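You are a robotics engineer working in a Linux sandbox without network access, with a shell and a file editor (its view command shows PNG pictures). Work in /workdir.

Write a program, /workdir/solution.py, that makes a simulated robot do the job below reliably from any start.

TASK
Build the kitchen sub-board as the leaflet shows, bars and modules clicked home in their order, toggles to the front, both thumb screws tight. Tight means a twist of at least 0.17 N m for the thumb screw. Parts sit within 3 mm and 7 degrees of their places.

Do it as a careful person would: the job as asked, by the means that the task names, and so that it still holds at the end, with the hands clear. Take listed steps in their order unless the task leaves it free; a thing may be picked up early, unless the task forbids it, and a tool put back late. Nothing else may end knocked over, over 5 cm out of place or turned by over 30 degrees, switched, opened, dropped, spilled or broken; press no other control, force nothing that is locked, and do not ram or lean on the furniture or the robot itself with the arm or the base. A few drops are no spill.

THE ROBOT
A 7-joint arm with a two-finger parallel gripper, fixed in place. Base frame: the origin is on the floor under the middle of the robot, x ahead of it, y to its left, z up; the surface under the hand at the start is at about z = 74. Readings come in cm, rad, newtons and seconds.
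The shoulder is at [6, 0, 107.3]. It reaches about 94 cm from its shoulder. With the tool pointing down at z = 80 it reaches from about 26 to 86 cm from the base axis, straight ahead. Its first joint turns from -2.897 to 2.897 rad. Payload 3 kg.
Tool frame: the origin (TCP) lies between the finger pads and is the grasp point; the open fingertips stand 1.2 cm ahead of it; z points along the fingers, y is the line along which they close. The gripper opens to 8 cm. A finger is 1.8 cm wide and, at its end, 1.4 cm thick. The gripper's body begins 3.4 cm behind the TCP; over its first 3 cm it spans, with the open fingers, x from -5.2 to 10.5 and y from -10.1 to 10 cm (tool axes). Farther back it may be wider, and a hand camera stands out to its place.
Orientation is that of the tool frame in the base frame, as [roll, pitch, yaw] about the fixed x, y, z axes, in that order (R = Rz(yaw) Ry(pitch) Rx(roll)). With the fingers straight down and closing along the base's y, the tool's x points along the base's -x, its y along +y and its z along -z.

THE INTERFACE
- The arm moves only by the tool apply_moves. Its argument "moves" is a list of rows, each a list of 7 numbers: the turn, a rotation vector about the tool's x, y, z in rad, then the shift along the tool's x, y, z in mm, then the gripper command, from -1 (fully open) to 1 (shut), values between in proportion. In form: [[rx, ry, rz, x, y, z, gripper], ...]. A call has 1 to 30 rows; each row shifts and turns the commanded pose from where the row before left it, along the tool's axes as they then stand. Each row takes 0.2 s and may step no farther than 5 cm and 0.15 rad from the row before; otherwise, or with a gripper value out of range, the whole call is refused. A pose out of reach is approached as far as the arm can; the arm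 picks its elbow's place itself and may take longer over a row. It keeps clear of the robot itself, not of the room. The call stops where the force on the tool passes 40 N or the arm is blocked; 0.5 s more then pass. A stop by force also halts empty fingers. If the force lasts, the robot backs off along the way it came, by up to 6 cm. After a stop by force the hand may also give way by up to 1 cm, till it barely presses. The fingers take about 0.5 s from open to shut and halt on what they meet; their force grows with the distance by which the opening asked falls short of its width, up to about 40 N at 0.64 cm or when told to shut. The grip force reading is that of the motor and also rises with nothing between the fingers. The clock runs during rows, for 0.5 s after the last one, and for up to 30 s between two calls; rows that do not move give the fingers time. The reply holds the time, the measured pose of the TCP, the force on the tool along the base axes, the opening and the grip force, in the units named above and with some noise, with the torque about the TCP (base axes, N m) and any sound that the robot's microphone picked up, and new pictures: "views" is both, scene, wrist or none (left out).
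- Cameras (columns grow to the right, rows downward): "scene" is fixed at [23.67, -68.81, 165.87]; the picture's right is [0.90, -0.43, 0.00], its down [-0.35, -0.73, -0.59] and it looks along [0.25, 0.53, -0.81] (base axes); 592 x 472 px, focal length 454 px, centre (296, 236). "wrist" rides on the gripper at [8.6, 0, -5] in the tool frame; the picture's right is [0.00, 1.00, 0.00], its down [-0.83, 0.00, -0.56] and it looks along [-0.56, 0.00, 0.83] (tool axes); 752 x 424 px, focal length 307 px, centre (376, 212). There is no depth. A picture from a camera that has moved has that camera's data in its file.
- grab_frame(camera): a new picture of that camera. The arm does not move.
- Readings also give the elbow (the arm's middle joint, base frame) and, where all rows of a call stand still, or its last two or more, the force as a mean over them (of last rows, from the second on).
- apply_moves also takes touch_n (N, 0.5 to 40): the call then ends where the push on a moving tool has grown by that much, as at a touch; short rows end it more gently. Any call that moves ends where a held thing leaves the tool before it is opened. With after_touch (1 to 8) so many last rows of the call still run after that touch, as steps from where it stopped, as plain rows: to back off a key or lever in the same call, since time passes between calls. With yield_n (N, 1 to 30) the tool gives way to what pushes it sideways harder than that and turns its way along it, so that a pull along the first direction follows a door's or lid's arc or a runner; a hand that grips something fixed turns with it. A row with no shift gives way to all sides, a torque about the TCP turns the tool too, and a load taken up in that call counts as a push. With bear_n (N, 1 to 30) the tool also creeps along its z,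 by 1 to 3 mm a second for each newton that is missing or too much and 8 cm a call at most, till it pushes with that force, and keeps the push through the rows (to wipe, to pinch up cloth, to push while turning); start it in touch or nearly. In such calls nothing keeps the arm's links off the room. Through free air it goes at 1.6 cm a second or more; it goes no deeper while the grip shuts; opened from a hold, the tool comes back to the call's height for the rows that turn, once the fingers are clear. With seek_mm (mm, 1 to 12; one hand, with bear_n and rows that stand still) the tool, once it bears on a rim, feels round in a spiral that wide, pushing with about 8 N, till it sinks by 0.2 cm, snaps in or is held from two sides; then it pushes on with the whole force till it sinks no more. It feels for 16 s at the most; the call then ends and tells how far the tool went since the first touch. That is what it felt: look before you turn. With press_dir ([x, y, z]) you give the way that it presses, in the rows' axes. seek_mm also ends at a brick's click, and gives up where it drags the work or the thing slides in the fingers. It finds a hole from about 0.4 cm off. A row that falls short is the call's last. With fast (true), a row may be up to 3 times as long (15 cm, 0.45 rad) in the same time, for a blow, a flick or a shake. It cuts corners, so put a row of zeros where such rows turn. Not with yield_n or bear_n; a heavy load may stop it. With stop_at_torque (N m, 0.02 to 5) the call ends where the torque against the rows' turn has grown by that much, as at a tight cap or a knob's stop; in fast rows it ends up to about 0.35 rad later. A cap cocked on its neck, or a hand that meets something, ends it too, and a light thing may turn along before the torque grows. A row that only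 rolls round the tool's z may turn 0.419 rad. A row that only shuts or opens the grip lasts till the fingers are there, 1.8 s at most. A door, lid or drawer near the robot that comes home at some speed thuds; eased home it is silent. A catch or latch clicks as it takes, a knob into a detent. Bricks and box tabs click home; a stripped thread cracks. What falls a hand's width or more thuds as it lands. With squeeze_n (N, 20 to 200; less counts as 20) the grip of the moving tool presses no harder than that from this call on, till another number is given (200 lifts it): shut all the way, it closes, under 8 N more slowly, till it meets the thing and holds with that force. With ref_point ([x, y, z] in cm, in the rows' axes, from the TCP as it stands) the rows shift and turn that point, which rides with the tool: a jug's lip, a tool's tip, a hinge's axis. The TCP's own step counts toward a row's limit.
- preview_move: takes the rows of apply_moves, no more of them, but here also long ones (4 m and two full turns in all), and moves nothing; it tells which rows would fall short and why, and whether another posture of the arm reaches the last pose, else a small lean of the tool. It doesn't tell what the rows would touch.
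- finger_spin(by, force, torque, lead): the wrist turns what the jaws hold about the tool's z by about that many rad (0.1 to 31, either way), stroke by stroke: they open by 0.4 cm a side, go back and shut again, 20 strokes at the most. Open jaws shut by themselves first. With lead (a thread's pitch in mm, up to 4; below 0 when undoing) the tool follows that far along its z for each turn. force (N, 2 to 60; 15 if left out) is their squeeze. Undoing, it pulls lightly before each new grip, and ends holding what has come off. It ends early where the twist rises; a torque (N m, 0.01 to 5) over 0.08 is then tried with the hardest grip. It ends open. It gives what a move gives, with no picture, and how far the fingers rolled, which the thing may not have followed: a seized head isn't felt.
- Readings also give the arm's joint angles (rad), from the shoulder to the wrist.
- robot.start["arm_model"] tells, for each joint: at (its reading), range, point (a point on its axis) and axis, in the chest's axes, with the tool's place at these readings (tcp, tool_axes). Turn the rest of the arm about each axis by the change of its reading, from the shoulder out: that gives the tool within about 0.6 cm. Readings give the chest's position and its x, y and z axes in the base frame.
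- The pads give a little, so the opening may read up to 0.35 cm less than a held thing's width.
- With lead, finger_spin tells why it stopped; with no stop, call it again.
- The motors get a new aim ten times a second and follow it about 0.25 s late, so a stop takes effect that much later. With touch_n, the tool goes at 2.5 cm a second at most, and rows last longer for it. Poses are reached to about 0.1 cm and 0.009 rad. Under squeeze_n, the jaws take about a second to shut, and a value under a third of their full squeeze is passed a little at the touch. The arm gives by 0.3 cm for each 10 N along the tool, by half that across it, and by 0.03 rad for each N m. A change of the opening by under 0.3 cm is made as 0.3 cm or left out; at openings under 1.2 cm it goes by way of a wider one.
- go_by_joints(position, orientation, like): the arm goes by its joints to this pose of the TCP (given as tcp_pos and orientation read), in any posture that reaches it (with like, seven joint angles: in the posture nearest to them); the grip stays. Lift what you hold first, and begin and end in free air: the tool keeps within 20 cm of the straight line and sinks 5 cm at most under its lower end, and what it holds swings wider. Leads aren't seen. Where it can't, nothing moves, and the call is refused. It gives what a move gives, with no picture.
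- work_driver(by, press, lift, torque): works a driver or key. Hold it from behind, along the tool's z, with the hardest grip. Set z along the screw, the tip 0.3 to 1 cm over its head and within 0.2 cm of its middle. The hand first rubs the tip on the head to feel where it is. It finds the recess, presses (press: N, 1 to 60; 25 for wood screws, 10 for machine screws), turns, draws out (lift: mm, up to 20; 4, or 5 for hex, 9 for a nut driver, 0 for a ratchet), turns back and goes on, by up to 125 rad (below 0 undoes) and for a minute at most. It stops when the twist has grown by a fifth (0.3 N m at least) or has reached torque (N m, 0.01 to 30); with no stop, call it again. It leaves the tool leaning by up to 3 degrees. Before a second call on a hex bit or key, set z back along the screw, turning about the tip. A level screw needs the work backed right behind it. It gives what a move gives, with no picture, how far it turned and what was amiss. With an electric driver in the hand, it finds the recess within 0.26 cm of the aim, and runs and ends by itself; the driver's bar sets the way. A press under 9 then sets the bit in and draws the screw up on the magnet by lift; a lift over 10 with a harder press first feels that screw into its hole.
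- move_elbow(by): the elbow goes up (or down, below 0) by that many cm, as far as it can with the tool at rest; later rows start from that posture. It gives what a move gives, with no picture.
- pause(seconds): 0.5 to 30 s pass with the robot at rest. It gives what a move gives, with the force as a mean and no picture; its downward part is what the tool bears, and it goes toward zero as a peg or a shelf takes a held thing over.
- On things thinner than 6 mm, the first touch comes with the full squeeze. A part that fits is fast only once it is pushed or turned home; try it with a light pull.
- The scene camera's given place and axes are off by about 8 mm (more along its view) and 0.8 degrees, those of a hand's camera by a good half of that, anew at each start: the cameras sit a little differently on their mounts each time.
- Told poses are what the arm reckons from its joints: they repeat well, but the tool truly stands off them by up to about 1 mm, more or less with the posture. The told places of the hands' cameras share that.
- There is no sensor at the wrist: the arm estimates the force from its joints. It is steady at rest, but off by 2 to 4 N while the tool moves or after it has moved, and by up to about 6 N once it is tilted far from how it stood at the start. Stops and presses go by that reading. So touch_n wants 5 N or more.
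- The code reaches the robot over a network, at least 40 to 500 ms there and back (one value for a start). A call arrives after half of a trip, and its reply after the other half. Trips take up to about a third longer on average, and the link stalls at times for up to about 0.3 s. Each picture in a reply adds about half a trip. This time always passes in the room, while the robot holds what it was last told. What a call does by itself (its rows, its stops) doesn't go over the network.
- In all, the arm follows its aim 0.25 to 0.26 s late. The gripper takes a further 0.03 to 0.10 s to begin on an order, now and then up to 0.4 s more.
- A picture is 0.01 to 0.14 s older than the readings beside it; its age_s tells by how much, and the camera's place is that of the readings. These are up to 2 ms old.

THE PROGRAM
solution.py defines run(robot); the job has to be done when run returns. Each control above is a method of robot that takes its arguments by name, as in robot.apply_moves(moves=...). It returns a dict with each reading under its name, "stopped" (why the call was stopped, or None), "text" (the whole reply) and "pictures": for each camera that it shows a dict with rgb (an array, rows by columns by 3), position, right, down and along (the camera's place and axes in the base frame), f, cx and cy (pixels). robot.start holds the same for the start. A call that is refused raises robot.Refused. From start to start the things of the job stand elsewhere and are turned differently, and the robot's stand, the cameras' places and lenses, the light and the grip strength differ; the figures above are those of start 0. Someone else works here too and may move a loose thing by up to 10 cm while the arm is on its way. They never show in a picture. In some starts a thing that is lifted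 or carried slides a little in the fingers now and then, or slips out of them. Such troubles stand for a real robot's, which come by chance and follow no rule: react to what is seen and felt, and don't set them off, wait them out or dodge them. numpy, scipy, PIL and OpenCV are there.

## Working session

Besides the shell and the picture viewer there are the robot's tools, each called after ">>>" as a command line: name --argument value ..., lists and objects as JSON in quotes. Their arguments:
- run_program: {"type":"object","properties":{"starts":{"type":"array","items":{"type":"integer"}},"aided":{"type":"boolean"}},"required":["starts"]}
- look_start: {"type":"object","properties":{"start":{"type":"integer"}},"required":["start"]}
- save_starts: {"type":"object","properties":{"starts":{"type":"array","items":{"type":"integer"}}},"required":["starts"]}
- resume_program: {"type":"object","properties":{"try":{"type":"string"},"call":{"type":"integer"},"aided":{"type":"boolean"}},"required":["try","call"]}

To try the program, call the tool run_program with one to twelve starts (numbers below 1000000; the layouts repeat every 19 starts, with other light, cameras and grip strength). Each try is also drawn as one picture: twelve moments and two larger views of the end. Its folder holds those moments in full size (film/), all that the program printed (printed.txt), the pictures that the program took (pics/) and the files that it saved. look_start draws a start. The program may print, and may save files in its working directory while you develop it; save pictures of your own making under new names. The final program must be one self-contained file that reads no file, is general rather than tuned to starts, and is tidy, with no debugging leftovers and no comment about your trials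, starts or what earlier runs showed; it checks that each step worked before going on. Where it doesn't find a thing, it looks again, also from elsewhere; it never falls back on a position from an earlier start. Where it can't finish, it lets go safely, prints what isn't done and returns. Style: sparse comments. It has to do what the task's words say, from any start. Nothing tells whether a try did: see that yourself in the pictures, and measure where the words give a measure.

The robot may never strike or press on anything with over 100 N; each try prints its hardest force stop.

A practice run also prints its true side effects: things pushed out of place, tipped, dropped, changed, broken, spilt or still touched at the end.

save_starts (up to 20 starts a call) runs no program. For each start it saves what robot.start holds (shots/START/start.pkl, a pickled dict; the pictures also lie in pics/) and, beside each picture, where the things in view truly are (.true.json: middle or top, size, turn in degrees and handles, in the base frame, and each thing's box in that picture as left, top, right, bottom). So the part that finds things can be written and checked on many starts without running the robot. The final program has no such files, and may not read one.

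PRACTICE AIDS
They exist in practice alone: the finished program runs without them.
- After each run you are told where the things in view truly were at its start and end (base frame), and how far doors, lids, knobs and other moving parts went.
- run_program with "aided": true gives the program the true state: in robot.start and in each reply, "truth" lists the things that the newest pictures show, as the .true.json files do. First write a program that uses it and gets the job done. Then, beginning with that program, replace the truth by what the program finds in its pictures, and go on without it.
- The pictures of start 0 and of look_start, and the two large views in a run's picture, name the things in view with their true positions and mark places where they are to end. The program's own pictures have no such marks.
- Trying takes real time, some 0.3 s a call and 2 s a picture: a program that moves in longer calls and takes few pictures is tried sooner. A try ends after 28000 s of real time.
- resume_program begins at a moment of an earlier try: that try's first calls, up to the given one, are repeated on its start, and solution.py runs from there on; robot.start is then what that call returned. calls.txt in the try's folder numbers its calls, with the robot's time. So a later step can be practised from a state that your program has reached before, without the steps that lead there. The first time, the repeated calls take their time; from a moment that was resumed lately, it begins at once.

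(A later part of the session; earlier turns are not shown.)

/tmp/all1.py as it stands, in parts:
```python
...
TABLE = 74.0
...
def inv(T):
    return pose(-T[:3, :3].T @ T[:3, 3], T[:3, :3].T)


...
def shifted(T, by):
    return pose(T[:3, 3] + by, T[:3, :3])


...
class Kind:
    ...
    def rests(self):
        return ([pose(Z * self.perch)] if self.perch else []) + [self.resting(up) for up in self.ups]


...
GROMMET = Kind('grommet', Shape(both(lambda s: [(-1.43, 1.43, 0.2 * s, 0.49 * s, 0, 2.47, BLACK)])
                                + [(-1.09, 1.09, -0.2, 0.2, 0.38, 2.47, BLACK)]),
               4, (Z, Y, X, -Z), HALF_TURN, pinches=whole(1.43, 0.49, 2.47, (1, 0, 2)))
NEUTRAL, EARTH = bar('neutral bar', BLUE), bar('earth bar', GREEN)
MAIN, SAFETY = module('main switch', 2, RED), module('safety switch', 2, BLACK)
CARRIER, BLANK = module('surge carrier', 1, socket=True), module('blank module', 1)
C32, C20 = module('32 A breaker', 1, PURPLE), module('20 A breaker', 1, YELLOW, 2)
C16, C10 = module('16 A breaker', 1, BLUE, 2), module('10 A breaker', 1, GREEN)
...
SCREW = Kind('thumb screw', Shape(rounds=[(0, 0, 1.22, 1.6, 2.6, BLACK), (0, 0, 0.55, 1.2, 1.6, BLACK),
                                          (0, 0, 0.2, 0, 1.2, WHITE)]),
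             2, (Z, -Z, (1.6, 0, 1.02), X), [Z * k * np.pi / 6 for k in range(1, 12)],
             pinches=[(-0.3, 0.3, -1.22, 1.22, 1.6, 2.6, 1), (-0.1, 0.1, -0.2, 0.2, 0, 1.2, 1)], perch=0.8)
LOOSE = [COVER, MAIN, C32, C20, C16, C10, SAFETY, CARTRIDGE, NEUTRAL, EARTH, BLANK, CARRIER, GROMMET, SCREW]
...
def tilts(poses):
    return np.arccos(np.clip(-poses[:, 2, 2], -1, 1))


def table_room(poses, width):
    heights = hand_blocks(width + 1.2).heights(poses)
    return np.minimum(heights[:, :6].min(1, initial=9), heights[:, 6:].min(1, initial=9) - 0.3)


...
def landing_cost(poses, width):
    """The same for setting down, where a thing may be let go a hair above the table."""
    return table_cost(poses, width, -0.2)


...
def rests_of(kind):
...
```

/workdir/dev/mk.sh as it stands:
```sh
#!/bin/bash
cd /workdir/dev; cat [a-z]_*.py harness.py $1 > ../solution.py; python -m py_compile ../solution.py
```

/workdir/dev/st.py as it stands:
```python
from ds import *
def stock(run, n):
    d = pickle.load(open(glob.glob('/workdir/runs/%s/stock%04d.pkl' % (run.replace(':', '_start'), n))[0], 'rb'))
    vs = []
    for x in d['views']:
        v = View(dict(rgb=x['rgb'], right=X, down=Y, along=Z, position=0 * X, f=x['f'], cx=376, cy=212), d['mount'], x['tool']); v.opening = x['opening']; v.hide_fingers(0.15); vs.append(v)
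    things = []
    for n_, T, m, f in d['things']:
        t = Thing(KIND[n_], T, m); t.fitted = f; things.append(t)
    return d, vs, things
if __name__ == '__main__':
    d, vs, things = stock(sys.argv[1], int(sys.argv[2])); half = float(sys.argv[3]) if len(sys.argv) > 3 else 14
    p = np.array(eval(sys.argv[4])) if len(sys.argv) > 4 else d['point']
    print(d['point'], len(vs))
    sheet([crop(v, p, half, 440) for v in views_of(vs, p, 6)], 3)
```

```bash
cd /workdir; grep -n '^4[4-9][0-9]\|^5' -A6 runs/024_start21/log.txt | cut -c1-330 | sed -n 1,90p; tail -30 runs/024_start21/calls.txt | cut -c1-200
```

```text
9:51 TROUBLE DROPPED grommet [38.74 39.47 86.6 ] t=127
10-63 anyhow grommet [0.58 0.56 0.54 0.54] [3, 17]
11-63 add grommet 0.58 [38.76 39.44 78.4 ] [0.53 0.03 0.85]
12-63 == grommet final [0.47 0.   2.3 ] 0.98 [31.77] [38.76 39.44 78.4 ] t=159
13-66   relook 0.71/0.58 [ 0.82 -0.43 -0.  ] 0.92
14-69   second 0.60 [ 0.07  0.11 -0.69] 1.49
15-71   width 0.95 20.80 off [-0.48  0.34  0.54] [-0.29  0.11  0.31]
--
149:442   in hand 0.64 0.64 [-1.19  0.03 -0.35] [-0.    2.64  0.  ]
150:446   down [ 0.04  0.22 -0.6 ] [ 0.4  0.  -0.4] True [61.16 17.57 74.49] [0. 1. 0.]
151:448 == grommet aside [0.   1.11 1.24] 2.86 [0.] [60.29 16.7  74.49] t=1129
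152:450   short (array([ 0.77, -1.37, -0.02]), array([0.01, 0.01, 0.  ])) [ 0.56  0.38 -0.23  2.17  0.14  0.6  -0.55] (array([[ 0.3 ,  0.38, -0.  ,  2.16, -0.  ,  0.61, -0.49]]), array([0.88])) time_s: 1132.1
153-tcp_pos: [59.52, 18.07, 86.02]
154-orientation: [-3.132, 0.0, -2.36]
155-wrist_force: [-0.4, 1.5, 1.3]
156-moment: [-0.14, 0.05, -0.02]
157-grip_width: 8.0
158-finger_force: 0.1
--
162:451   elbow [ 0.56  0.38 -0.23  2.17  0.14  0.6  -0.55] [ 0.56  0.38 -0.23  2.17  0.14  0.6  -0.55] [23.3, 8.7, 133.61] [23.3, 8.7, 133.61] 133.74
163:452   short (array([ 0.79, -1.36, -0.01]), array([0.01, 0.01, 0.  ])) [ 0.56  0.38 -0.23  2.17  0.14  0.6  -0.55] (array([[ 0.3 ,  0.38, -0.  ,  2.16, -0.  ,  0.61, -0.49]]), array([0.88])) time_s: 1134.5
164-tcp_pos: [59.5, 18.06, 86.01]
165-orientation: [-3.133, 0.0, -2.36]
166-wrist_force: [-0.4, 1.7, 1.3]
167-mean force: [-0.41, 1.74, 1.32]
168-moment: [-0.17, 0.04, -0.04]
169-grip_width: 8.0
--
174:452 TROUBLE the arm fell short [59.5  18.06 86.01] t=1134
175:454   short (array([ 0.75, -1.51,  0.11]), array([0.01, 0.  , 0.  ])) [ 0.84  0.16 -0.44  2.19  0.09  0.81  1.17] (array([[0.37, 0.15, 0.  , 2.18, 0.  , 0.81, 1.2 ]]), array([0.85])) time_s: 1141.4
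176-tcp_pos: [56.66, 21.39, 95.95]
177-orientation: [-3.138, 0.004, 2.304]
178-wrist_force: [-0.3, -0.2, 1.0]
179-moment: [0.08, -0.02, -0.04]
180-grip_width: 8.0
181-finger_force: 0.1
--
185:455   elbow [ 0.84  0.16 -0.44  2.19  0.09  0.81  1.17] [ 0.84  0.16 -0.44  2.19  0.09  0.81  1.18] [16.98, 6.91, 137.29] [16.98, 6.91, 137.29] 137.32
186:456   short (array([ 0.74, -1.51,  0.11]), array([0.01, 0.  , 0.  ])) [ 0.84  0.16 -0.44  2.19  0.09  0.81  1.18] (array([[0.37, 0.15, 0.  , 2.18, 0.  , 0.81, 1.2 ]]), array([0.85])) time_s: 1143.8
187-tcp_pos: [56.67, 21.39, 95.95]
188-orientation: [-3.138, 0.004, 2.304]
189-wrist_force: [0.0, -0.4, 1.0]
190-mean force: [-0.01, -0.34, 1.05]
191-moment: [0.15, 0.05, -0.06]
192-grip_width: 8.0
--
196:456 TROUBLE the arm fell short [56.67 21.39 95.95] t=1144
197:458   short (array([ 0.78, -1.53,  0.05]), array([0.01, 0.  , 0.  ])) [ 0.84  0.16 -0.44  2.19  0.09  0.81  1.18] (array([[0.37, 0.15, 0.  , 2.18, 0.  , 0.81, 1.2 ]]), array([0.85])) time_s: 1147.3
198-tcp_pos: [56.63, 21.41, 96.01]
199-orientation: [-3.138, 0.004, 2.304]
200-wrist_force: [-0.7, 0.8, 1.1]
201-moment: [0.0, 0.01, -0.1]
202-grip_width: 8.0
203-finger_force: 0.0
--
207:459   elbow [ 0.84  0.16 -0.44  2.19  0.09  0.81  1.18] [ 0.84  0.16 -0.44  2.19  0.09  0.81  1.18] [16.98, 6.91, 137.29] [16.98, 6.91, 137.29] 137.34
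208:460   short (array([ 0.78, -1.52,  0.06]), array([0.01, 0.  , 0.  ])) [ 0.84  0.16 -0.44  2.19  0.09  0.81  1.18] (array([[0.37, 0.15, 0.  , 2.18, 0.  , 0.81, 1.2 ]]), array([0.85])) time_s: 1149.7
209-tcp_pos: [56.63, 21.4, 96.0]
210-orientation: [-3.138, 0.004, 2.302]
211-wrist_force: [-0.7, 0.8, 1.2]
212-mean force: [-0.75, 0.83, 1.13]
213-moment: [0.01, 0.03, -0.1]
214-grip_width: 8.0
--
219:460 TROUBLE the arm fell short [56.63 21.4  96.  ] t=1150
220:462   short (array([ 0.78, -1.52,  0.06]), array([0.01, 0.  , 0.  ])) [ 0.84  0.16 -0.44  2.19  0.09  0.81  1.18] (array([[0.37, 0.15, 0.  , 2.18, 0.  , 0.81, 1.2 ]]), array([0.85])) time_s: 1153.3
221-tcp_pos: [56.63, 21.4, 96.0]
222-orientation: [-3.138, 0.003, 2.304]
223-wrist_force: [-1.5, 0.9, 0.9]
224-moment: [-0.22, -0.03, -0.06]
225-grip_width: 8.0
226-finger_force: 0.0
--
230:463   elbow [ 0.84  0.16 -0.44  2.19  0.09  0.81  1.18] [ 0.84  0.16 -0.44  2.19  0.09  0.81  1.18] [16.98, 6.91, 137.29] [16.98, 6.91, 137.29] 137.33
231:464   short (array([ 0.78, -1.52,  0.07]), array([0.01, 0.  , 0.  ])) [ 0.84  0.16 -0.44  2.19  0.09  0.81  1.18] (array([[0.37, 0.15, 0.  , 2.18, 0.  , 0.81, 1.2 ]]), array([0.85])) time_s: 1155.7
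232-tcp_pos: [56.63, 21.4, 95.99]
233-orientation: [-3.138, 0.003, 2.304]
234-wrist_force: [-1.5, 0.9, 1.0]
235-mean force: [-1.5, 0.89, 0.93]
236-moment: [-0.24, -0.05, -0.05]
237-grip_width: 8.0
--
242:464 TROUBLE the arm fell short [56.63 21.4  95.99] t=1156
243:466   short (array([ 0.78, -1.51,  0.08]), array([0.01, 0.  , 0.  ])) [ 0.84  0.16 -0.44  2.19  0.09  0.81  1.18] (array([[0.37, 0.15, 0.  , 2.18, 0.  , 0.81, 1.2 ]]), array([0.85])) time_s: 1159.2
244-tcp_pos: [56.63, 21.39, 95.98]
245-orientation: [-3.138, 0.003, 2.304]
246-wrist_force: [-1.3, 0.9, -0.5]
247-moment: [-0.03, -0.04, -0.01]
248-grip_width: 8.0
249-finger_force: 0.0
451 1133.3 s move_elbow
452 1134.5 s apply_moves
453 1135.5 s apply_moves
454 1141.4 s apply_moves
455 1142.6 s move_elbow
456 1143.8 s apply_moves
457 1144.9 s apply_moves
458 1147.3 s apply_moves
459 1148.6 s move_elbow
460 1149.7 s apply_moves
461 1150.8 s apply_moves
462 1153.3 s apply_moves
463 1154.5 s move_elbow
464 1155.7 s apply_moves
465 1156.8 s apply_moves
466 1159.2 s apply_moves
467 1160.5 s move_elbow
468 1161.6 s apply_moves
469 1162.8 s apply_moves
470 1165.2 s apply_moves
471 1166.5 s move_elbow
472 1167.6 s apply_moves
473 1168.8 s apply_moves
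474 1171.3 s apply_moves
475 1172.6 s move_elbow
476 1173.7 s apply_moves
477 1174.9 s apply_moves
478 1177.4 s apply_moves
479 1178.6 s move_elbow
480 1179.8 s apply_moves
```

```bash
cd /workdir/dev; cat core.py; export OMP_NUM_THREADS=1 OPENBLAS_NUM_THREADS=1; cat > t14.py <<'E'
from core import *
np.set_printoptions(precision=2, suppress=True, linewidth=200)
for kind in LOOSE:
    if kind in (C20,C16,C10,SAFETY,EARTH): continue
    print(kind.name, [(np.round(r.T[2,:3],2).tolist(), r.steps, len(r.onward)) for r in rests_of(kind)], len(kind.rests()))
E
python t14.py
```

```text
from vw import *
import os
_src=''.join(open(_f).read() for _f in sorted(glob.glob('/workdir/dev/[a-z]_*.py'))); open('/tmp/all%d.py' % (os.getpid() % 4),'w').write(_src); exec(compile(_src, '/tmp/all%d.py' % (os.getpid() % 4), 'exec'))
def note(*a): print(*a)
def keep(*a): pass
np.set_printoptions(precision=2,suppress=True,linewidth=170)
def overlay(v,items,s=2,crop=False,g=1.0):
    im=cv2.resize(cv2.convertScaleAbs(v.rgb[...,::-1],alpha=g),None,fx=s,fy=s,interpolation=cv2.INTER_CUBIC); al=[np.zeros((0,2))]
    for sh,T in items:
        m=v.match(sh,T,[i for i in items if i[1] is not T],2); uv=v.project(carry(T,m.points)); al.append(uv)
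        for p,w in zip(uv,m.weight): cv2.circle(im,tuple(np.round(((p+0.5)*s-0.5)*16).astype(int)),9,(0,255,0) if w>0.15 else (255,0,255),-1,cv2.LINE_AA,4)
    al=np.vstack(al)
    if crop and len(al):
        a=np.maximum((al.min(0)-12)*s,0).astype(int);b=((al.max(0)+12)*s).astype(int); im=im[a[1]:b[1],a[0]:b[0]]
    return im
def stock_dump(*a): pass
cover [([0.0, 0.0, 1.0], 0, 0)] 1
main switch [([0.0, 0.0, 1.0], 0, 0), ([1.0, 0.0, 0.0], 1, 4), ([-1.0, 0.0, 0.0], 1, 4), ([0.0, 1.0, 0.0], 1, 4), ([-0.0, -1.0, 0.0], 1, 4)] 5
32 A breaker [([0.0, 0.0, 1.0], 0, 0), ([1.0, 0.0, 0.0], 1, 4), ([-1.0, 0.0, 0.0], 1, 4), ([0.0, 1.0, 0.0], 1, 4), ([-0.0, -1.0, 0.0], 1, 4)] 5
surge cartridge [([0.0, 0.0, 1.0], 0, 0), ([1.0, 0.0, 0.0], 1, 4), ([0.0, 1.0, 0.0], 1, 4), ([0.0, 0.0, -1.0], 2, 4)] 4
neutral bar [([0.0, 0.0, 1.0], 0, 0), ([0.0, 1.0, 0.0], 2, 4), ([1.0, 0.0, 0.0], 1, 4), ([0.0, 0.0, -1.0], 2, 4)] 4
blank module [([0.0, 0.0, 1.0], 0, 0), ([1.0, 0.0, 0.0], 1, 4), ([-1.0, 0.0, 0.0], 1, 4), ([0.0, 1.0, 0.0], 1, 4), ([-0.0, -1.0, 0.0], 1, 4), ([0.0, 0.0, -1.0], 2, 4)] 6
surge carrier [([0.0, 0.0, 1.0], 0, 0), ([1.0, 0.0, 0.0], 1, 2), ([-1.0, 0.0, 0.0], 1, 2), ([0.0, 1.0, 0.0], 1, 4), ([-0.0, -1.0, 0.0], 1, 4), ([0.0, 0.0, -1.0], 2, 4)] 6
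grommet [([0.0, 0.0, 1.0], 0, 0), ([0.0, 1.0, 0.0], 1, 1), ([1.0, 0.0, 0.0], 1, 4), ([0.0, 0.0, -1.0], 2, 4)] 4
thumb screw [([0.0, 0.0, -1.0], 2, 4), ([0.84, 0.0, 0.54], 1, 4), ([1.0, 0.0, 0.0], 1, 1)] 5
```

```bash
cd /workdir/dev; export OMP_NUM_THREADS=1 OPENBLAS_NUM_THREADS=1; cat t9.py; cat > t14.py <<'E'
from core import *
np.set_printoptions(precision=2, suppress=True, linewidth=200)
for kind in (GROMMET, SCREW, CARRIER):
  for r in rests_of(kind):
    print(kind.name, r.T[2,:3], r.steps)
    for T,w in r.onward:
        P=shifted(T,Z*TABLE); g=inv(r.T)@P
        print('    ', T[:3,3], 'tilt', np.degrees(tilts(T[None])), 'y', T[:3,1], w, 'room', table_room(P[None],w), 'grip', g[:3,3], [np.round(landing_cost((q.T@S@g)[None],w)[0],2) for q in rests_of(kind) for S in kind.same[:2]])
E
python t14.py
```

```text
from ds import *
import time
def world(s):
    f = 'cal/W%d.pkl' % s
    if not os.path.exists(f):
        d = survey(s); pl = Plan(d['views'], d['case'] @ pose((-5, 3, 0)), (70, 36), 0.2)
        pickle.dump(({k: v for k, v in d['start'].items() if k != 'pictures'}, d['case'], pl.spots()), open(f, 'wb'))
    start, case, spots = pickle.load(open(f, 'rb'))
    things = [Thing(CASE, case), Thing(LEAFLET, pickle.load(open('cal/L%d.pkl' % s, 'rb')))] + [Thing(KIND[n], P) for n, P in pickle.load(open('cal/F%d.pkl' % s, 'rb'))]
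    P = Planner(Kinematics(start), things); P.spots = spots
    return P, case
def upname(T): u = T[2, :3]; return ('-' if u.sum() < 0 else '') + 'xyz'[np.abs(u).argmax()] + ('' if np.abs(u).max() > 0.95 else '~')
if __name__ == '__main__':
  for s in map(int, sys.argv[1:]):
    P, case = world(s); t = time.time(); out = []
    for kind, place in ((x.kind, x.place) for x in leaflet_steps()):
        thing = min((x for x in P.things if x.kind is kind and not x.fitted), key=lambda x: np.linalg.norm(x.middle - P.model.shoulder)); txt = []
        for k in range(5):
            m = P.direct(thing, case @ place) or P.aside(thing)
            if not m:
                t0 = time.time(); dr = P.drag(thing); txt.append('DRAG %s %.0fs' % (dr and (dr[0][:3, 3] - thing.middle, dr[1]), time.time() - t0))
                if dr: thing.T = shifted(thing.T, dr[1]); continue
            if m: m.goal = case @ place if m.final else P.resting_place(m, inv(m.grip))
            if m is None: txt.append('NONE'); break
            if not m.final or kind in (SCREW, COVER) and tilts(np.array([m.goal @ m.grip]))[0] > 0.1: txt.append('%s%s>%s %.1f%s %.0f/%.0f' % ('' if m.thing is thing else '[%s]' % m.thing.kind.name[:4], upname(m.source), 'F' if m.final else upname(m.goal), m.width, ('' if m.opening - m.width > 1 else '!') + 'R' * m.rough, *np.degrees(tilts(np.array([m.source, m.goal]) @ m.grip))))
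            m.thing.T = m.goal
            if m.final: break
        if s < 0: print(kind.name, m and (place @ m.grip)[:3, 3] - place[:3, 3], m and (place @ m.grip)[:3, 0], m and m.width)
        thing.T = case @ place; thing.fitted = True
        if txt: out.append(kind.name[:2] + kind.name[-3:] + ': ' + ', '.join(txt))
    print(s, ' | '.join(out), '%.0fs' % (time.time() - t), flush=True)
grommet [0. 0. 1.] 0
grommet [0. 1. 0.] 1
     [ 0.   -1.28  1.74] tilt [30.] y [-1.  0.  0.] 2.86 room [0.25] grip [0.   1.25 2.52] [np.float64(3.58), np.float64(3.58), np.float64(0.33), np.float64(inf), np.float64(inf), np.float64(inf), np.float64(inf), np.float64(inf)]
grommet [1. 0. 0.] 1
     [-1.07 -0.    2.6 ] tilt [55.] y [-0. -1. -0.] 0.98 room [0.5] grip [ 1.17 -0.    2.3 ] [np.float64(0.21), np.float64(0.21), np.float64(inf), np.float64(inf), np.float64(0.46), np.float64(inf), np.float64(inf), np.float64(inf)]
     [-1.28  0.    2.36] tilt [35.] y [0. 1. 0.] 0.98 room [0.4] grip [0.93 0.   2.52] [np.float64(0.46), np.float64(0.46), np.float64(inf), np.float64(inf), np.float64(0.19), np.float64(inf), np.float64(inf), np.float64(inf)]
     [-0.64  0.    3.06] tilt [60.] y [ 0. -1.  0.] 0.98 room [0.41] grip [1.63 0.   1.88] [np.float64(0.14), np.float64(0.14), np.float64(inf), np.float64(inf), np.float64(0.55), np.float64(inf), np.float64(inf), np.float64(inf)]
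     [-1.71  0.    1.9 ] tilt [30.] y [0. 1. 0.] 0.98 room [0.41] grip [0.47 0.   2.94] [np.float64(0.67), np.float64(0.67), np.float64(inf), np.float64(inf), np.float64(0.14), np.float64(inf), np.float64(inf), np.float64(inf)]
grommet [ 0.  0. -1.] 2
     [1.17 0.   2.3 ] tilt [35.] y [ 0. -1.  0.] 0.98 room [0.34] grip [1.17 0.   0.17] [np.float64(inf), np.float64(inf), np.float64(inf), np.float64(inf), np.float64(0.46), np.float64(inf), np.float64(0.21), np.float64(0.21)]
     [-1.17 -0.    2.3 ] tilt [35.] y [-0.  1. -0.] 0.98 room [0.34] grip [-1.17  0.    0.17] [np.float64(inf), np.float64(inf), np.float64(inf), np.float64(inf), np.float64(inf), np.float64(0.46), np.float64(0.21), np.float64(0.21)]
     [0.93 0.   2.52] tilt [55.] y [ 0.  1. -0.] 0.98 room [0.42] grip [ 0.93  0.   -0.05] [np.float64(inf), np.float64(inf), np.float64(inf), np.float64(inf), np.float64(0.19), np.float64(inf), np.float64(0.46), np.float64(0.46)]
     [-0.93  0.    2.52] tilt [55.] y [ 0. -1.  0.] 0.98 room [0.42] grip [-0.93  0.   -0.05] [np.float64(inf), np.float64(inf), np.float64(inf), np.float64(inf), np.float64(inf), np.float64(0.19), np.float64(0.46), np.float64(0.46)]
thumb screw [ 0.  0. -1.] 2
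     [0.7  0.   3.05] tilt [60.] y [ 0.  1. -0.] 0.4 room [0.4] grip [ 0.7   0.   -0.45] [np.float64(0.55), np.float64(0.55), np.float64(inf), np.float64(inf), np.float64(0.14), np.float64(inf)]
     [ 0.61 -0.35  3.05] tilt [60.] y [ 0.5   0.87 -0.  ] 0.4 room [0.4] grip [ 0.61  0.35 -0.45] [np.float64(0.55), np.float64(0.55), np.float64(inf), np.float64(inf), np.float64(inf), np.float64(inf)]
     [ 0.35 -0.61  3.05] tilt [60.] y [ 0.87  0.5  -0.  ] 0.4 room [0.4] grip [ 0.35  0.61 -0.45] [np.float64(0.55), np.float64(0.55), np.float64(inf), np.float64(inf), np.float64(inf), np.float64(inf)]
     [ 0.   -0.7   3.05] tilt [60.] y [ 1.  0. -0.] 0.4 room [0.4] grip [ 0.    0.7  -0.45] [np.float64(0.55), np.float64(0.55), np.float64(inf), np.float64(inf), np.float64(inf), np.float64(inf)]
thumb screw [0.84 0.   0.54] 1
     [-1.14  0.    1.88] tilt [42.48] y [ 0. -1.  0.] 2.44 room [0.38] grip [0.24 0.   2.8 ] [np.float64(inf), np.float64(inf), np.float64(0.27), np.float64(inf), np.float64(inf), np.float64(inf)]
     [-0.95  0.    1.9 ] tilt [27.48] y [ 0. -1.  0.] 2.44 room [0.42] grip [0.36 0.   2.66] [np.float64(inf), np.float64(inf), np.float64(0.12), np.float64(inf), np.float64(inf), np.float64(inf)]
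     [-0.95  0.    1.9 ] tilt [27.48] y [0. 1. 0.] 2.44 room [0.42] grip [0.36 0.   2.66] [np.float64(inf), np.float64(inf), np.float64(0.12), np.float64(inf), np.float64(inf), np.float64(inf)]
     [-1.23 -0.    2.51] tilt [57.48] y [-0. -1. -0.] 2.44 room [0.13] grip [ 0.72 -0.    3.22] [np.float64(inf), np.float64(inf), np.float64(0.94), np.float64(inf), np.float64(inf), np.float64(inf)]
thumb screw [1. 0. 0.] 1
     [-1.08  0.    2.3 ] tilt [55.] y [ 0. -1.  0.] 2.44 room [0.21] grip [1.08 0.   2.38] [np.float64(inf), np.float64(inf), np.float64(0.08), np.float64(inf), np.float64(0.75), np.float64(inf)]
surge carrier [0. 0. 1.] 0
surge carrier [1. 0. 0.] 1
     [-2.46 -3.18  1.88] tilt [45.] y [ 0. -1.  0.] 1.81 room [0.4] grip [ 1.01 -3.18  4.66] [np.float64(0.31), np.float64(0.31), np.float64(inf), np.float64(inf), np.float64(inf), np.float64(inf)]
     [-2.46 -3.18  1.88] tilt [30.] y [0. 1. 0.] 1.81 room [0.39] grip [ 1.01 -3.18  4.66] [np.float64(0.55), np.float64(0.14), np.float64(inf), np.float64(inf), np.float64(inf), np.float64(inf)]
surge carrier [-1.  0.  0.] 1
     [ 2.46 -3.18  1.88] tilt [45.] y [0. 1. 0.] 1.81 room [0.4] grip [-1.01 -3.18  4.66] [np.float64(0.31), np.float64(inf), np.float64(0.31), np.float64(inf), np.float64(inf), np.float64(inf)]
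     [ 2.46 -3.18  1.88] tilt [30.] y [ 0. -1.  0.] 1.81 room [0.39] grip [-1.01 -3.18  4.66] [np.float64(0.55), np.float64(inf), np.float64(0.14), np.float64(inf), np.float64(inf), np.float64(inf)]
surge carrier [0. 1. 0.] 1
     [0.   0.13 6.23] tilt [45.] y [-1.  0.  0.] 1.74 room [2.56] grip [0.   2.14 2.07] [np.float64(0.31), np.float64(inf), np.float64(inf), np.float64(0.31), np.float64(inf), np.float64(inf)]
     [ 0.   -0.18  5.52] tilt [60.] y [1. 0. 0.] 1.74 room [2.86] grip [0.   1.43 2.38] [np.float64(0.14), np.float64(inf), np.float64(inf), np.float64(0.55), np.float64(inf), np.float64(inf)]
     [ 0.   -0.18  5.52] tilt [55.] y [1. 0. 0.] 1.74 room [3.42] grip [0.   1.43 2.38] [np.float64(0.19), np.float64(inf), np.float64(inf), np.float64(0.46), np.float64(inf), np.float64(inf)]
     [0.   0.13 6.23] tilt [55.] y [-1.  0.  0.] 1.74 room [0.95] grip [0.   2.14 2.07] [np.float64(0.19), np.float64(inf), np.float64(inf), np.float64(0.46), np.float64(inf), np.float64(inf)]
surge carrier [-0. -1.  0.] 1
     [ 0.   -0.13  6.23] tilt [45.] y [1. 0. 0.] 1.74 room [2.56] grip [ 0.   -2.14  2.07] [np.float64(0.31), np.float64(inf), np.float64(inf), np.float64(inf), np.float64(0.31), np.float64(inf)]
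     [0.   0.18 5.52] tilt [60.] y [-1.  0.  0.] 1.74 room [2.86] grip [ 0.   -1.43  2.38] [np.float64(0.14), np.float64(inf), np.float64(inf), np.float64(inf), np.float64(0.55), np.float64(inf)]
     [0.   0.18 5.52] tilt [55.] y [-1.  0.  0.] 1.74 room [3.42] grip [ 0.   -1.43  2.38] [np.float64(0.19), np.float64(inf), np.float64(inf), np.float64(inf), np.float64(0.46), np.float64(inf)]
     [ 0.   -0.13  6.23] tilt [55.] y [1. 0. 0.] 1.74 room [0.95] grip [ 0.   -2.14  2.07] [np.float64(0.19), np.float64(inf), np.float64(inf), np.float64(inf), np.float64(0.46), np.float64(inf)]
surge carrier [ 0.  0. -1.] 2
     [0.   0.   2.94] tilt [30.] y [1. 0. 0.] 1.74 room [1.45] grip [0.   0.   1.45] [np.float64(inf), np.float64(inf), np.float64(inf), np.float64(inf), np.float64(0.55), np.float64(0.14)]
     [0.   0.   2.94] tilt [30.] y [-1.  0.  0.] 1.74 room [1.45] grip [0.   0.   1.45] [np.float64(inf), np.float64(inf), np.float64(inf), np.float64(0.55), np.float64(inf), np.float64(0.14)]
     [ 0.   -1.43  2.63] tilt [45.] y [1. 0. 0.] 1.74 room [1.15] grip [0.   1.43 1.76] [np.float64(inf), np.float64(inf), np.float64(inf), np.float64(0.31), np.float64(inf), np.float64(0.31)]
     [0.   1.43 2.63] tilt [45.] y [-1.  0.  0.] 1.74 room [1.15] grip [ 0.   -1.43  1.76] [np.float64(inf), np.float64(inf), np.float64(inf), np.float64(inf), np.float64(0.31), np.float64(0.31)]
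```

```bash
cd /workdir/dev; export OMP_NUM_THREADS=1 OPENBLAS_NUM_THREADS=1; cat sv2.py; ls ../runs/024_start21/v01[0-4]*; python sv2.py 70 4 024:21/0100_grasp 024:21/0109_hand 024:21/0114_hand 024:21/0119_hand '024:21/0100_grasp!' '024:21/0109_hand!' '024:21/0114_hand!' '024:21/0119_hand!'
```

```text
from sv import *
# usage: half scale run/pattern ...
h, s = int(sys.argv[1]), float(sys.argv[2]); ims = []
for a in sys.argv[3:]:
    r, p = a.split('/'); raw = p.endswith('!'); p = p.rstrip('!')
    for f in sorted(glob.glob('/workdir/runs/%s/v*%s*.pkl' % (r.replace(':', '_start'), p)))[:6]:
        v, items = loadv(f); im = overlay(v, [] if raw else items[:1], s, g=1.3)
        u = np.clip(v.project(carry(items[0][1], items[0][0].middle)), (h, min(h, 212)), (752 - h, 424 - min(h, 212)))
        ims.append(lab(im[int((u[1] - min(h, 212)) * s):int((u[1] + min(h, 212)) * s), int((u[0] - h) * s):int((u[0] + h) * s)], r + ' ' + os.path.basename(f)[1:-4]))
sheet(ims, min(len(ims), max(1, int(1400 / (2 * h * s)))))
../runs/024_start21/v0100_grasp.pkl
../runs/024_start21/v0106_hand.pkl
../runs/024_start21/v0109_hand.pkl
../runs/024_start21/v0114_hand.pkl
../runs/024_start21/v0119_hand.pkl
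../runs/024_start21/v0126_hand.pkl
../runs/024_start21/v0147_grasp.pkl
```

View /workdir/v/t.png

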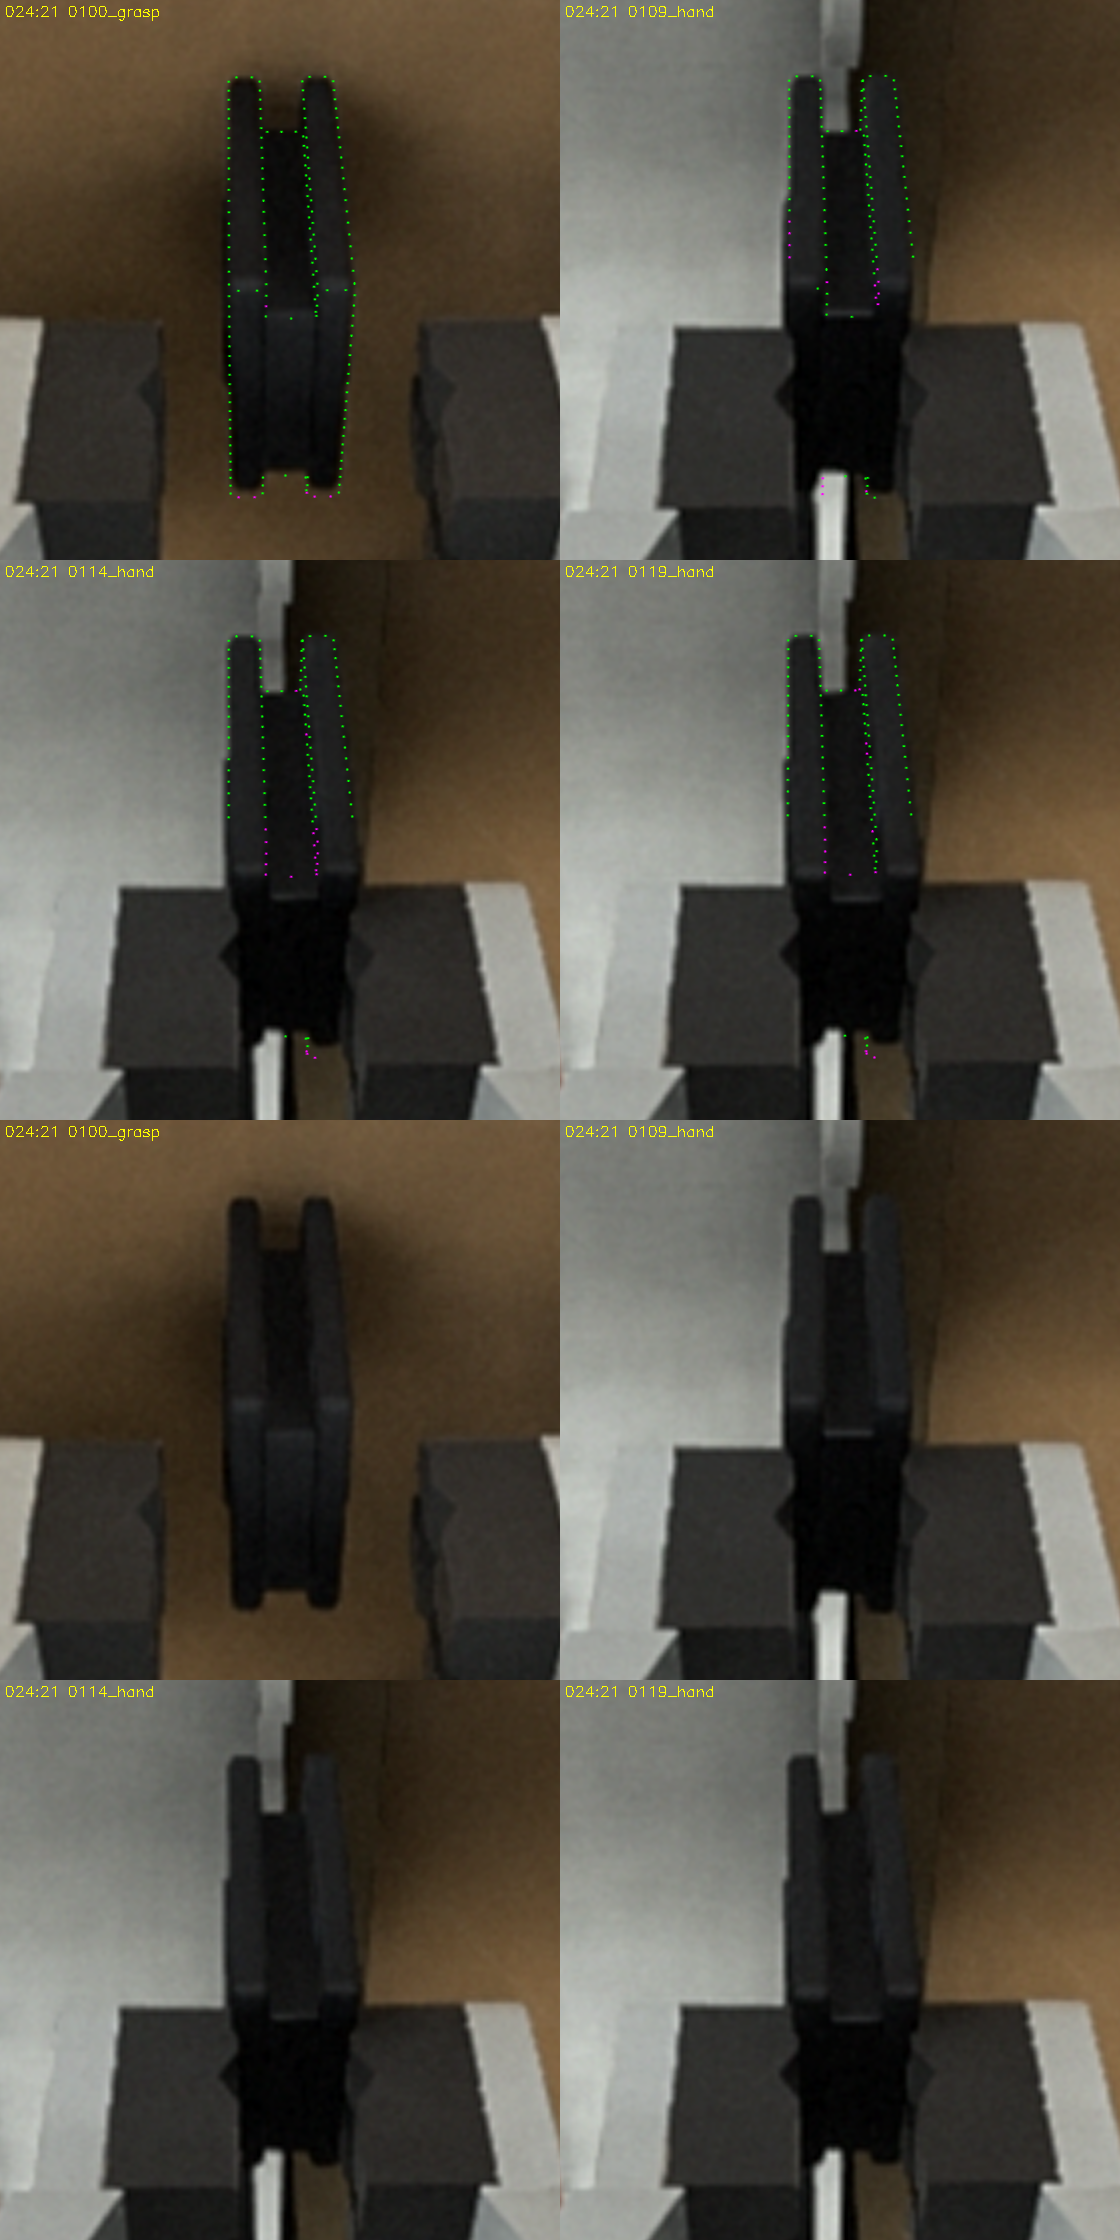

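```bash
cd /workdir/dev; export OMP_NUM_THREADS=1 OPENBLAS_NUM_THREADS=1; cat t6.py ds.py; cat t12.py; /usr/bin/time -v python t6.py 3 2>&1 | egrep -v '^\s+(Page|Swaps|File|Socket|Signals|Vol|Invol|Aver|Major|Minor|Exit|Percent)' | cut -c1-200; free -m
```

```text
from ds import *
import time
for s in map(int, sys.argv[1:]):
    d = survey(s); vs = d['views']; T = d['case']; t = time.time()
    L = pickle.load(open('cal/L%d.pkl' % s, 'rb'))
    pl = Plan(vs, T @ pose((-5, 3, 0)), (70, 36), 0.2)
    scene = [(CASE.shape, T), (LEAFLET.shape, L)]
    off = ~ndimage.binary_dilation(pl.table(), iterations=8); out = []; res = []
    for kind in LOOSE:
        f = search(kind, pl, scene, kind.count, off); txt = []
        for k, (merit, P) in enumerate(f):
            m = carry(P, kind.shape.middle); up = P[2, :3]
            err = min([np.linalg.norm(m - t['centre']) for t in d['truth'] if NAMES.get(t['name']) is kind] + [99])
            if k < kind.count:
                P, vote = facing(kind, P, vs, scene) if kind.alike is not None else (P, 999); txt += ['v%.1f' % vote] if vote < 99 else []
                txt += ['Y%.0f' % np.degrees(wrap(heading(P[:, 0]) - np.radians(t['yaw']))) for t in d['truth'] if NAMES[t['name']] is kind and kind is BLANK and up[2] > 0.9][:1]
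                scene.append((kind.shape, P)); res.append((kind.name, P))
                txt.append('%.2f' % merit + ('' if up[2] > 0.9 else ('-' if up.sum() < 0 else '') + 'xyz'[np.abs(up).argmax()]) + ('!%.1f' % err if 0.35 < err < 99 else '') + ('@%.1f' % (m[2] - 75.3) if kind is SCREW else ''))
            else: txt.append('(%.2f)' % merit)
        if kind in (NEUTRAL, EARTH, SCREW, GROMMET) or len(f) < kind.count or '!' in ''.join(txt): out.append(kind.name[:2] + kind.name[-2:] + ' ' + ' '.join(txt))
    b = Bench.__new__(Bench); b.things = [Thing(CASE, T), Thing(LEAFLET, L)] + [Thing(KIND[n], P) for n, P in res]; b.find_block(vs); res += [(x.kind.name, x.T) for x in b.things if x.kind is BLOCK]
    print(s, '; '.join(out), '%.0fs' % (time.time() - t))
    pickle.dump(res, open('cal/F%d.pkl' % s, 'wb'))
from core import *
def survey(s):
    d = pickle.load(open(glob.glob('/workdir/runs/00[5-8]_start%d/survey.pkl' % s)[0], 'rb'))
    mount = np.eye(4)
    if os.path.exists('/workdir/dev/cal/%d.pkl' % s):
        mount, d['case'] = pickle.load(open('/workdir/dev/cal/%d.pkl' % s, 'rb'))
    vs = []
    for p, T, w in d['data']:
        v = View(p, mount, T); v.opening = w; v.hide_fingers(0.15 if mount[:3, 3].any() else 0.7); vs.append(v)
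    d['views'] = vs; d['mount'] = mount
    return d
NAMES = {'cable grommet': GROMMET, 'board cover': COVER, 'ten amp breaker': C10, 'twenty amp breaker': C20, 'sixteen amp breaker': C16, 'thirty-two amp breaker': C32,
         'blank module': BLANK, 'main switch module': MAIN, 'safety switch module': SAFETY, 'surge arrester carrier': CARRIER, 'surge cartridge': CARTRIDGE, 'neutral bar': NEUTRAL, 'earth bar': EARTH}
KIND = {k.name: k for k in LOOSE + [BLOCK, CASE, LEAFLET]}
def crop(v, p, half, size=300, items=()):
    u = v.project(p); r = half * 307 / np.linalg.norm(v.camera[:3, 3] - p); k = size / 2 / r
    im = cv2.warpAffine(np.ascontiguousarray(v.rgb[..., ::-1]), np.array([[k, 0, size / 2 - k * u[0]], [0, k, size / 2 - k * u[1]]]), (size, size), flags=cv2.INTER_CUBIC)
    for sh, T in items:
        m = v.match(sh, T, [], 2)
        for q, w in zip(v.project(carry(T, m.points)), m.weight): cv2.circle(im, tuple(np.round(((q - u) * k + size / 2) * 16).astype(int)), 12, (0, 255, 0) if w > 0.15 else (255, 0, 255), -1, cv2.LINE_AA, 4)
    return im
from st import *
import time
ims = []
for a in sys.argv[1:]:
    run, n, name = a.split('/')[:3]; d, vs, things = stock(run, int(n)); kind = next(k for k in LOOSE if k.name.startswith(name)); p = d['point']
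    mine = sorted((t for t in things if t.kind is kind), key=lambda t: np.linalg.norm(t.middle - p))
    if a.count('/') > 2: mine = [mine[int(a.split('/')[3])]]
    gone = mine[0] if len(mine) == kind.count or a.count('/') > 2 else None
    if gone: things.remove(gone)
    t = time.time(); m, T = search_anyhow(kind, vs, [t.body for t in things], p)
    print(a, '%.2f' % m, carry(T, kind.shape.middle), T[2, :3], gone and (gone.middle, gone.T[2, :3]), '%.0fs' % (time.time() - t), flush=True)
    ims += [crop(v, carry(T, kind.shape.middle), kind.shape.radius + 1.5, 230, [(kind.shape, T)]) for v in views_of(vs, carry(T, kind.shape.middle), 3)]
sheet(ims, 6)
bash: line 153: /usr/bin/time: No such file or directory
               total        used        free      shared  buff/cache   available
Mem:            3984         336        3566          13         303        3647
Swap:              0           0           0
```

```bash
cd /workdir/dev; export OMP_NUM_THREADS=1 OPENBLAS_NUM_THREADS=1; cat > mem.sh <<'E'
#!/bin/bash
python - "$@" <<'P'
import sys, resource, runpy
sys.argv = sys.argv[1:]
runpy.run_path(sys.argv[0], run_name='__main__')
print('peak MB', resource.getrusage(resource.RUSAGE_SELF).ru_maxrss // 1024)
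P
E
chmod +x mem.sh; sed -i 's#^python - #PYTHONPATH=/workdir/dev python - #' mem.sh; (./mem.sh t6.py 3 &  ./mem.sh t12.py 024:21/63/grommet; wait)
```

```text
Traceback (most recent call last):
Traceback (most recent call last):
  File "<stdin>", line 3, in <module>
  File "t6.py", line 1, in <module>
    from ds import *
  File "/workdir/dev/ds.py", line 1, in <module>
    from core import *
  File "/workdir/dev/core.py", line 1, in <module>
    from vw import *
  File "/workdir/dev/vw.py", line 1, in <module>
    import pickle, cv2, numpy as np, sys, glob
ModuleNotFoundError: No module named 'cv2'
  File "<stdin>", line 3, in <module>
  File "<frozen runpy>", line 294, in run_path
  File "<frozen runpy>", line 98, in _run_module_code
  File "<frozen runpy>", line 88, in _run_code
  File "t12.py", line 1, in <module>
    from st import *
  File "/workdir/dev/st.py", line 1, in <module>
    from ds import *
  File "/workdir/dev/ds.py", line 1, in <module>
    from core import *
  File "/workdir/dev/core.py", line 1, in <module>
    from vw import *
  File "/workdir/dev/vw.py", line 1, in <module>
    import pickle, cv2, numpy as np, sys, glob
ModuleNotFoundError: No module named 'cv2'
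```

```bash
cd /workdir/dev; export OMP_NUM_THREADS=1 OPENBLAS_NUM_THREADS=1; sed -i 's#^PYTHONPATH=/workdir/dev python - #python - #' mem.sh; (./mem.sh t6.py 3 &  ./mem.sh t12.py 024:21/63/grommet; wait)
```

```text
anyhow grommet [0.58 0.56 0.54 0.54] [3, 17]
024:21/63/grommet 0.58 [38.76 39.44 78.4 ] [0.53 0.03 0.85] None 13s
peak MB 621
add screw block 0.5625889998934455 [ 5.78 48.12 74.99] [-0.  0.  1.]
3 near 0.33; eaar 0.51y; gret 0.41 0.40 0.37 0.36; thew 0.48@0.8 0.47@0.8 44s
peak MB 650
```

```bash
cd /workdir/dev; export OMP_NUM_THREADS=1 OPENBLAS_NUM_THREADS=1; cat ed.py; grep -n 'odds\|\.whole\|\.clear' [a-z]_*.py | cut -c1-170
```

```text
def sub(f, *pairs):
    s = open(f).read()
    for a, b in pairs:
        assert a in s, (f, a)
        s = s.replace(a, b)
    open(f, 'w').write(s)
c_view.py:28:def colour_odds(rgb):
c_view.py:30:    odds = np.zeros((OTHER + 1,) + rgb.shape[:2], np.float32)
c_view.py:33:        odds[int(shade[0])] += (1 + distance / 6) ** -4.5 / shade[4:].prod()
c_view.py:34:    odds /= odds.sum(0)
c_view.py:35:    odds[METAL] = odds[[WHITE, YELLOW, ORANGE]].sum(0)
c_view.py:36:    return odds
c_view.py:53:        self.odds = colour_odds(self.rgb)
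c_view.py:58:        self.clear = self.whole = np.pad(np.ones(np.array(self.rgb.shape[:2]) - 4, np.float32), 2)
c_view.py:62:        self.clear, fingers = self.whole.copy(), finger_shape(self.opening)
c_view.py:65:            cv2.fillConvexPoly(self.clear, cv2.convexHull(np.round(uv).astype(np.int32)), 0)
c_view.py:99:        ids = np.flatnonzero(sample(self.clear, uv) > 0.99)
c_view.py:115:        clear = sample(self.clear, line)
c_view.py:121:                odds = 0.1 + 0.9 * sample(self.odds[colour], line)
c_view.py:122:                agree[before == colour] *= odds[before == colour, :-8]
c_view.py:123:                agree[after == colour] *= odds[after == colour, 8:]
d_find.py:26:            total = sum(self.lay(v, v.clear if colour is None else v.clear * v.odds[colour], key[1] * self.cell)
d_find.py:114:    good = [v for v in views if sample(v.clear, v.project(point[None]))[0] > 0.5]
d_find.py:150:    high = np.minimum(corners.max(0) + 1, view.clear.shape[::-1]).astype(int)
d_find.py:153:    return np.c_[columns, rows][view.clear[rows, columns] > 0], stride
d_find.py:163:        hits += np.bincount(colour[own], view.odds[colour[own], uv[own, 1], uv[own, 0]], OTHER + 1)
d_find.py:179:        total += ((view.odds[a[differ], v, u] - view.odds[b[differ], v, u]) * (depth[differ] * stride / view.f) ** 2).sum()
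d_free.py:18:    rows, columns = view.clear.shape
d_free.py:22:    known = view.clear < 1
d_free.py:57:            ids = np.flatnonzero((sample(view.clear, uv) > 0.99) & (ahead > 4) & (sample(depth, uv) > ahead - 0.2))
d_free.py:61:                share[ids] += (view.odds[c] * ((c in PALE) | ~ndimage.binary_dilation(colour == c, iterations=2)))[v, u]
g_job.py:159:        plan = self.whole_plan(high + close)
g_job.py:207:        self.look_for(self.whole_plan(views) if point is None else Plan(views, pose((*point[:2], TABLE)), (26, 26), 0.2))
h_work.py:40:            seen = sample(view.clear, view.project(carry(other.T, other.shape.corners))).mean() > 0.6
```

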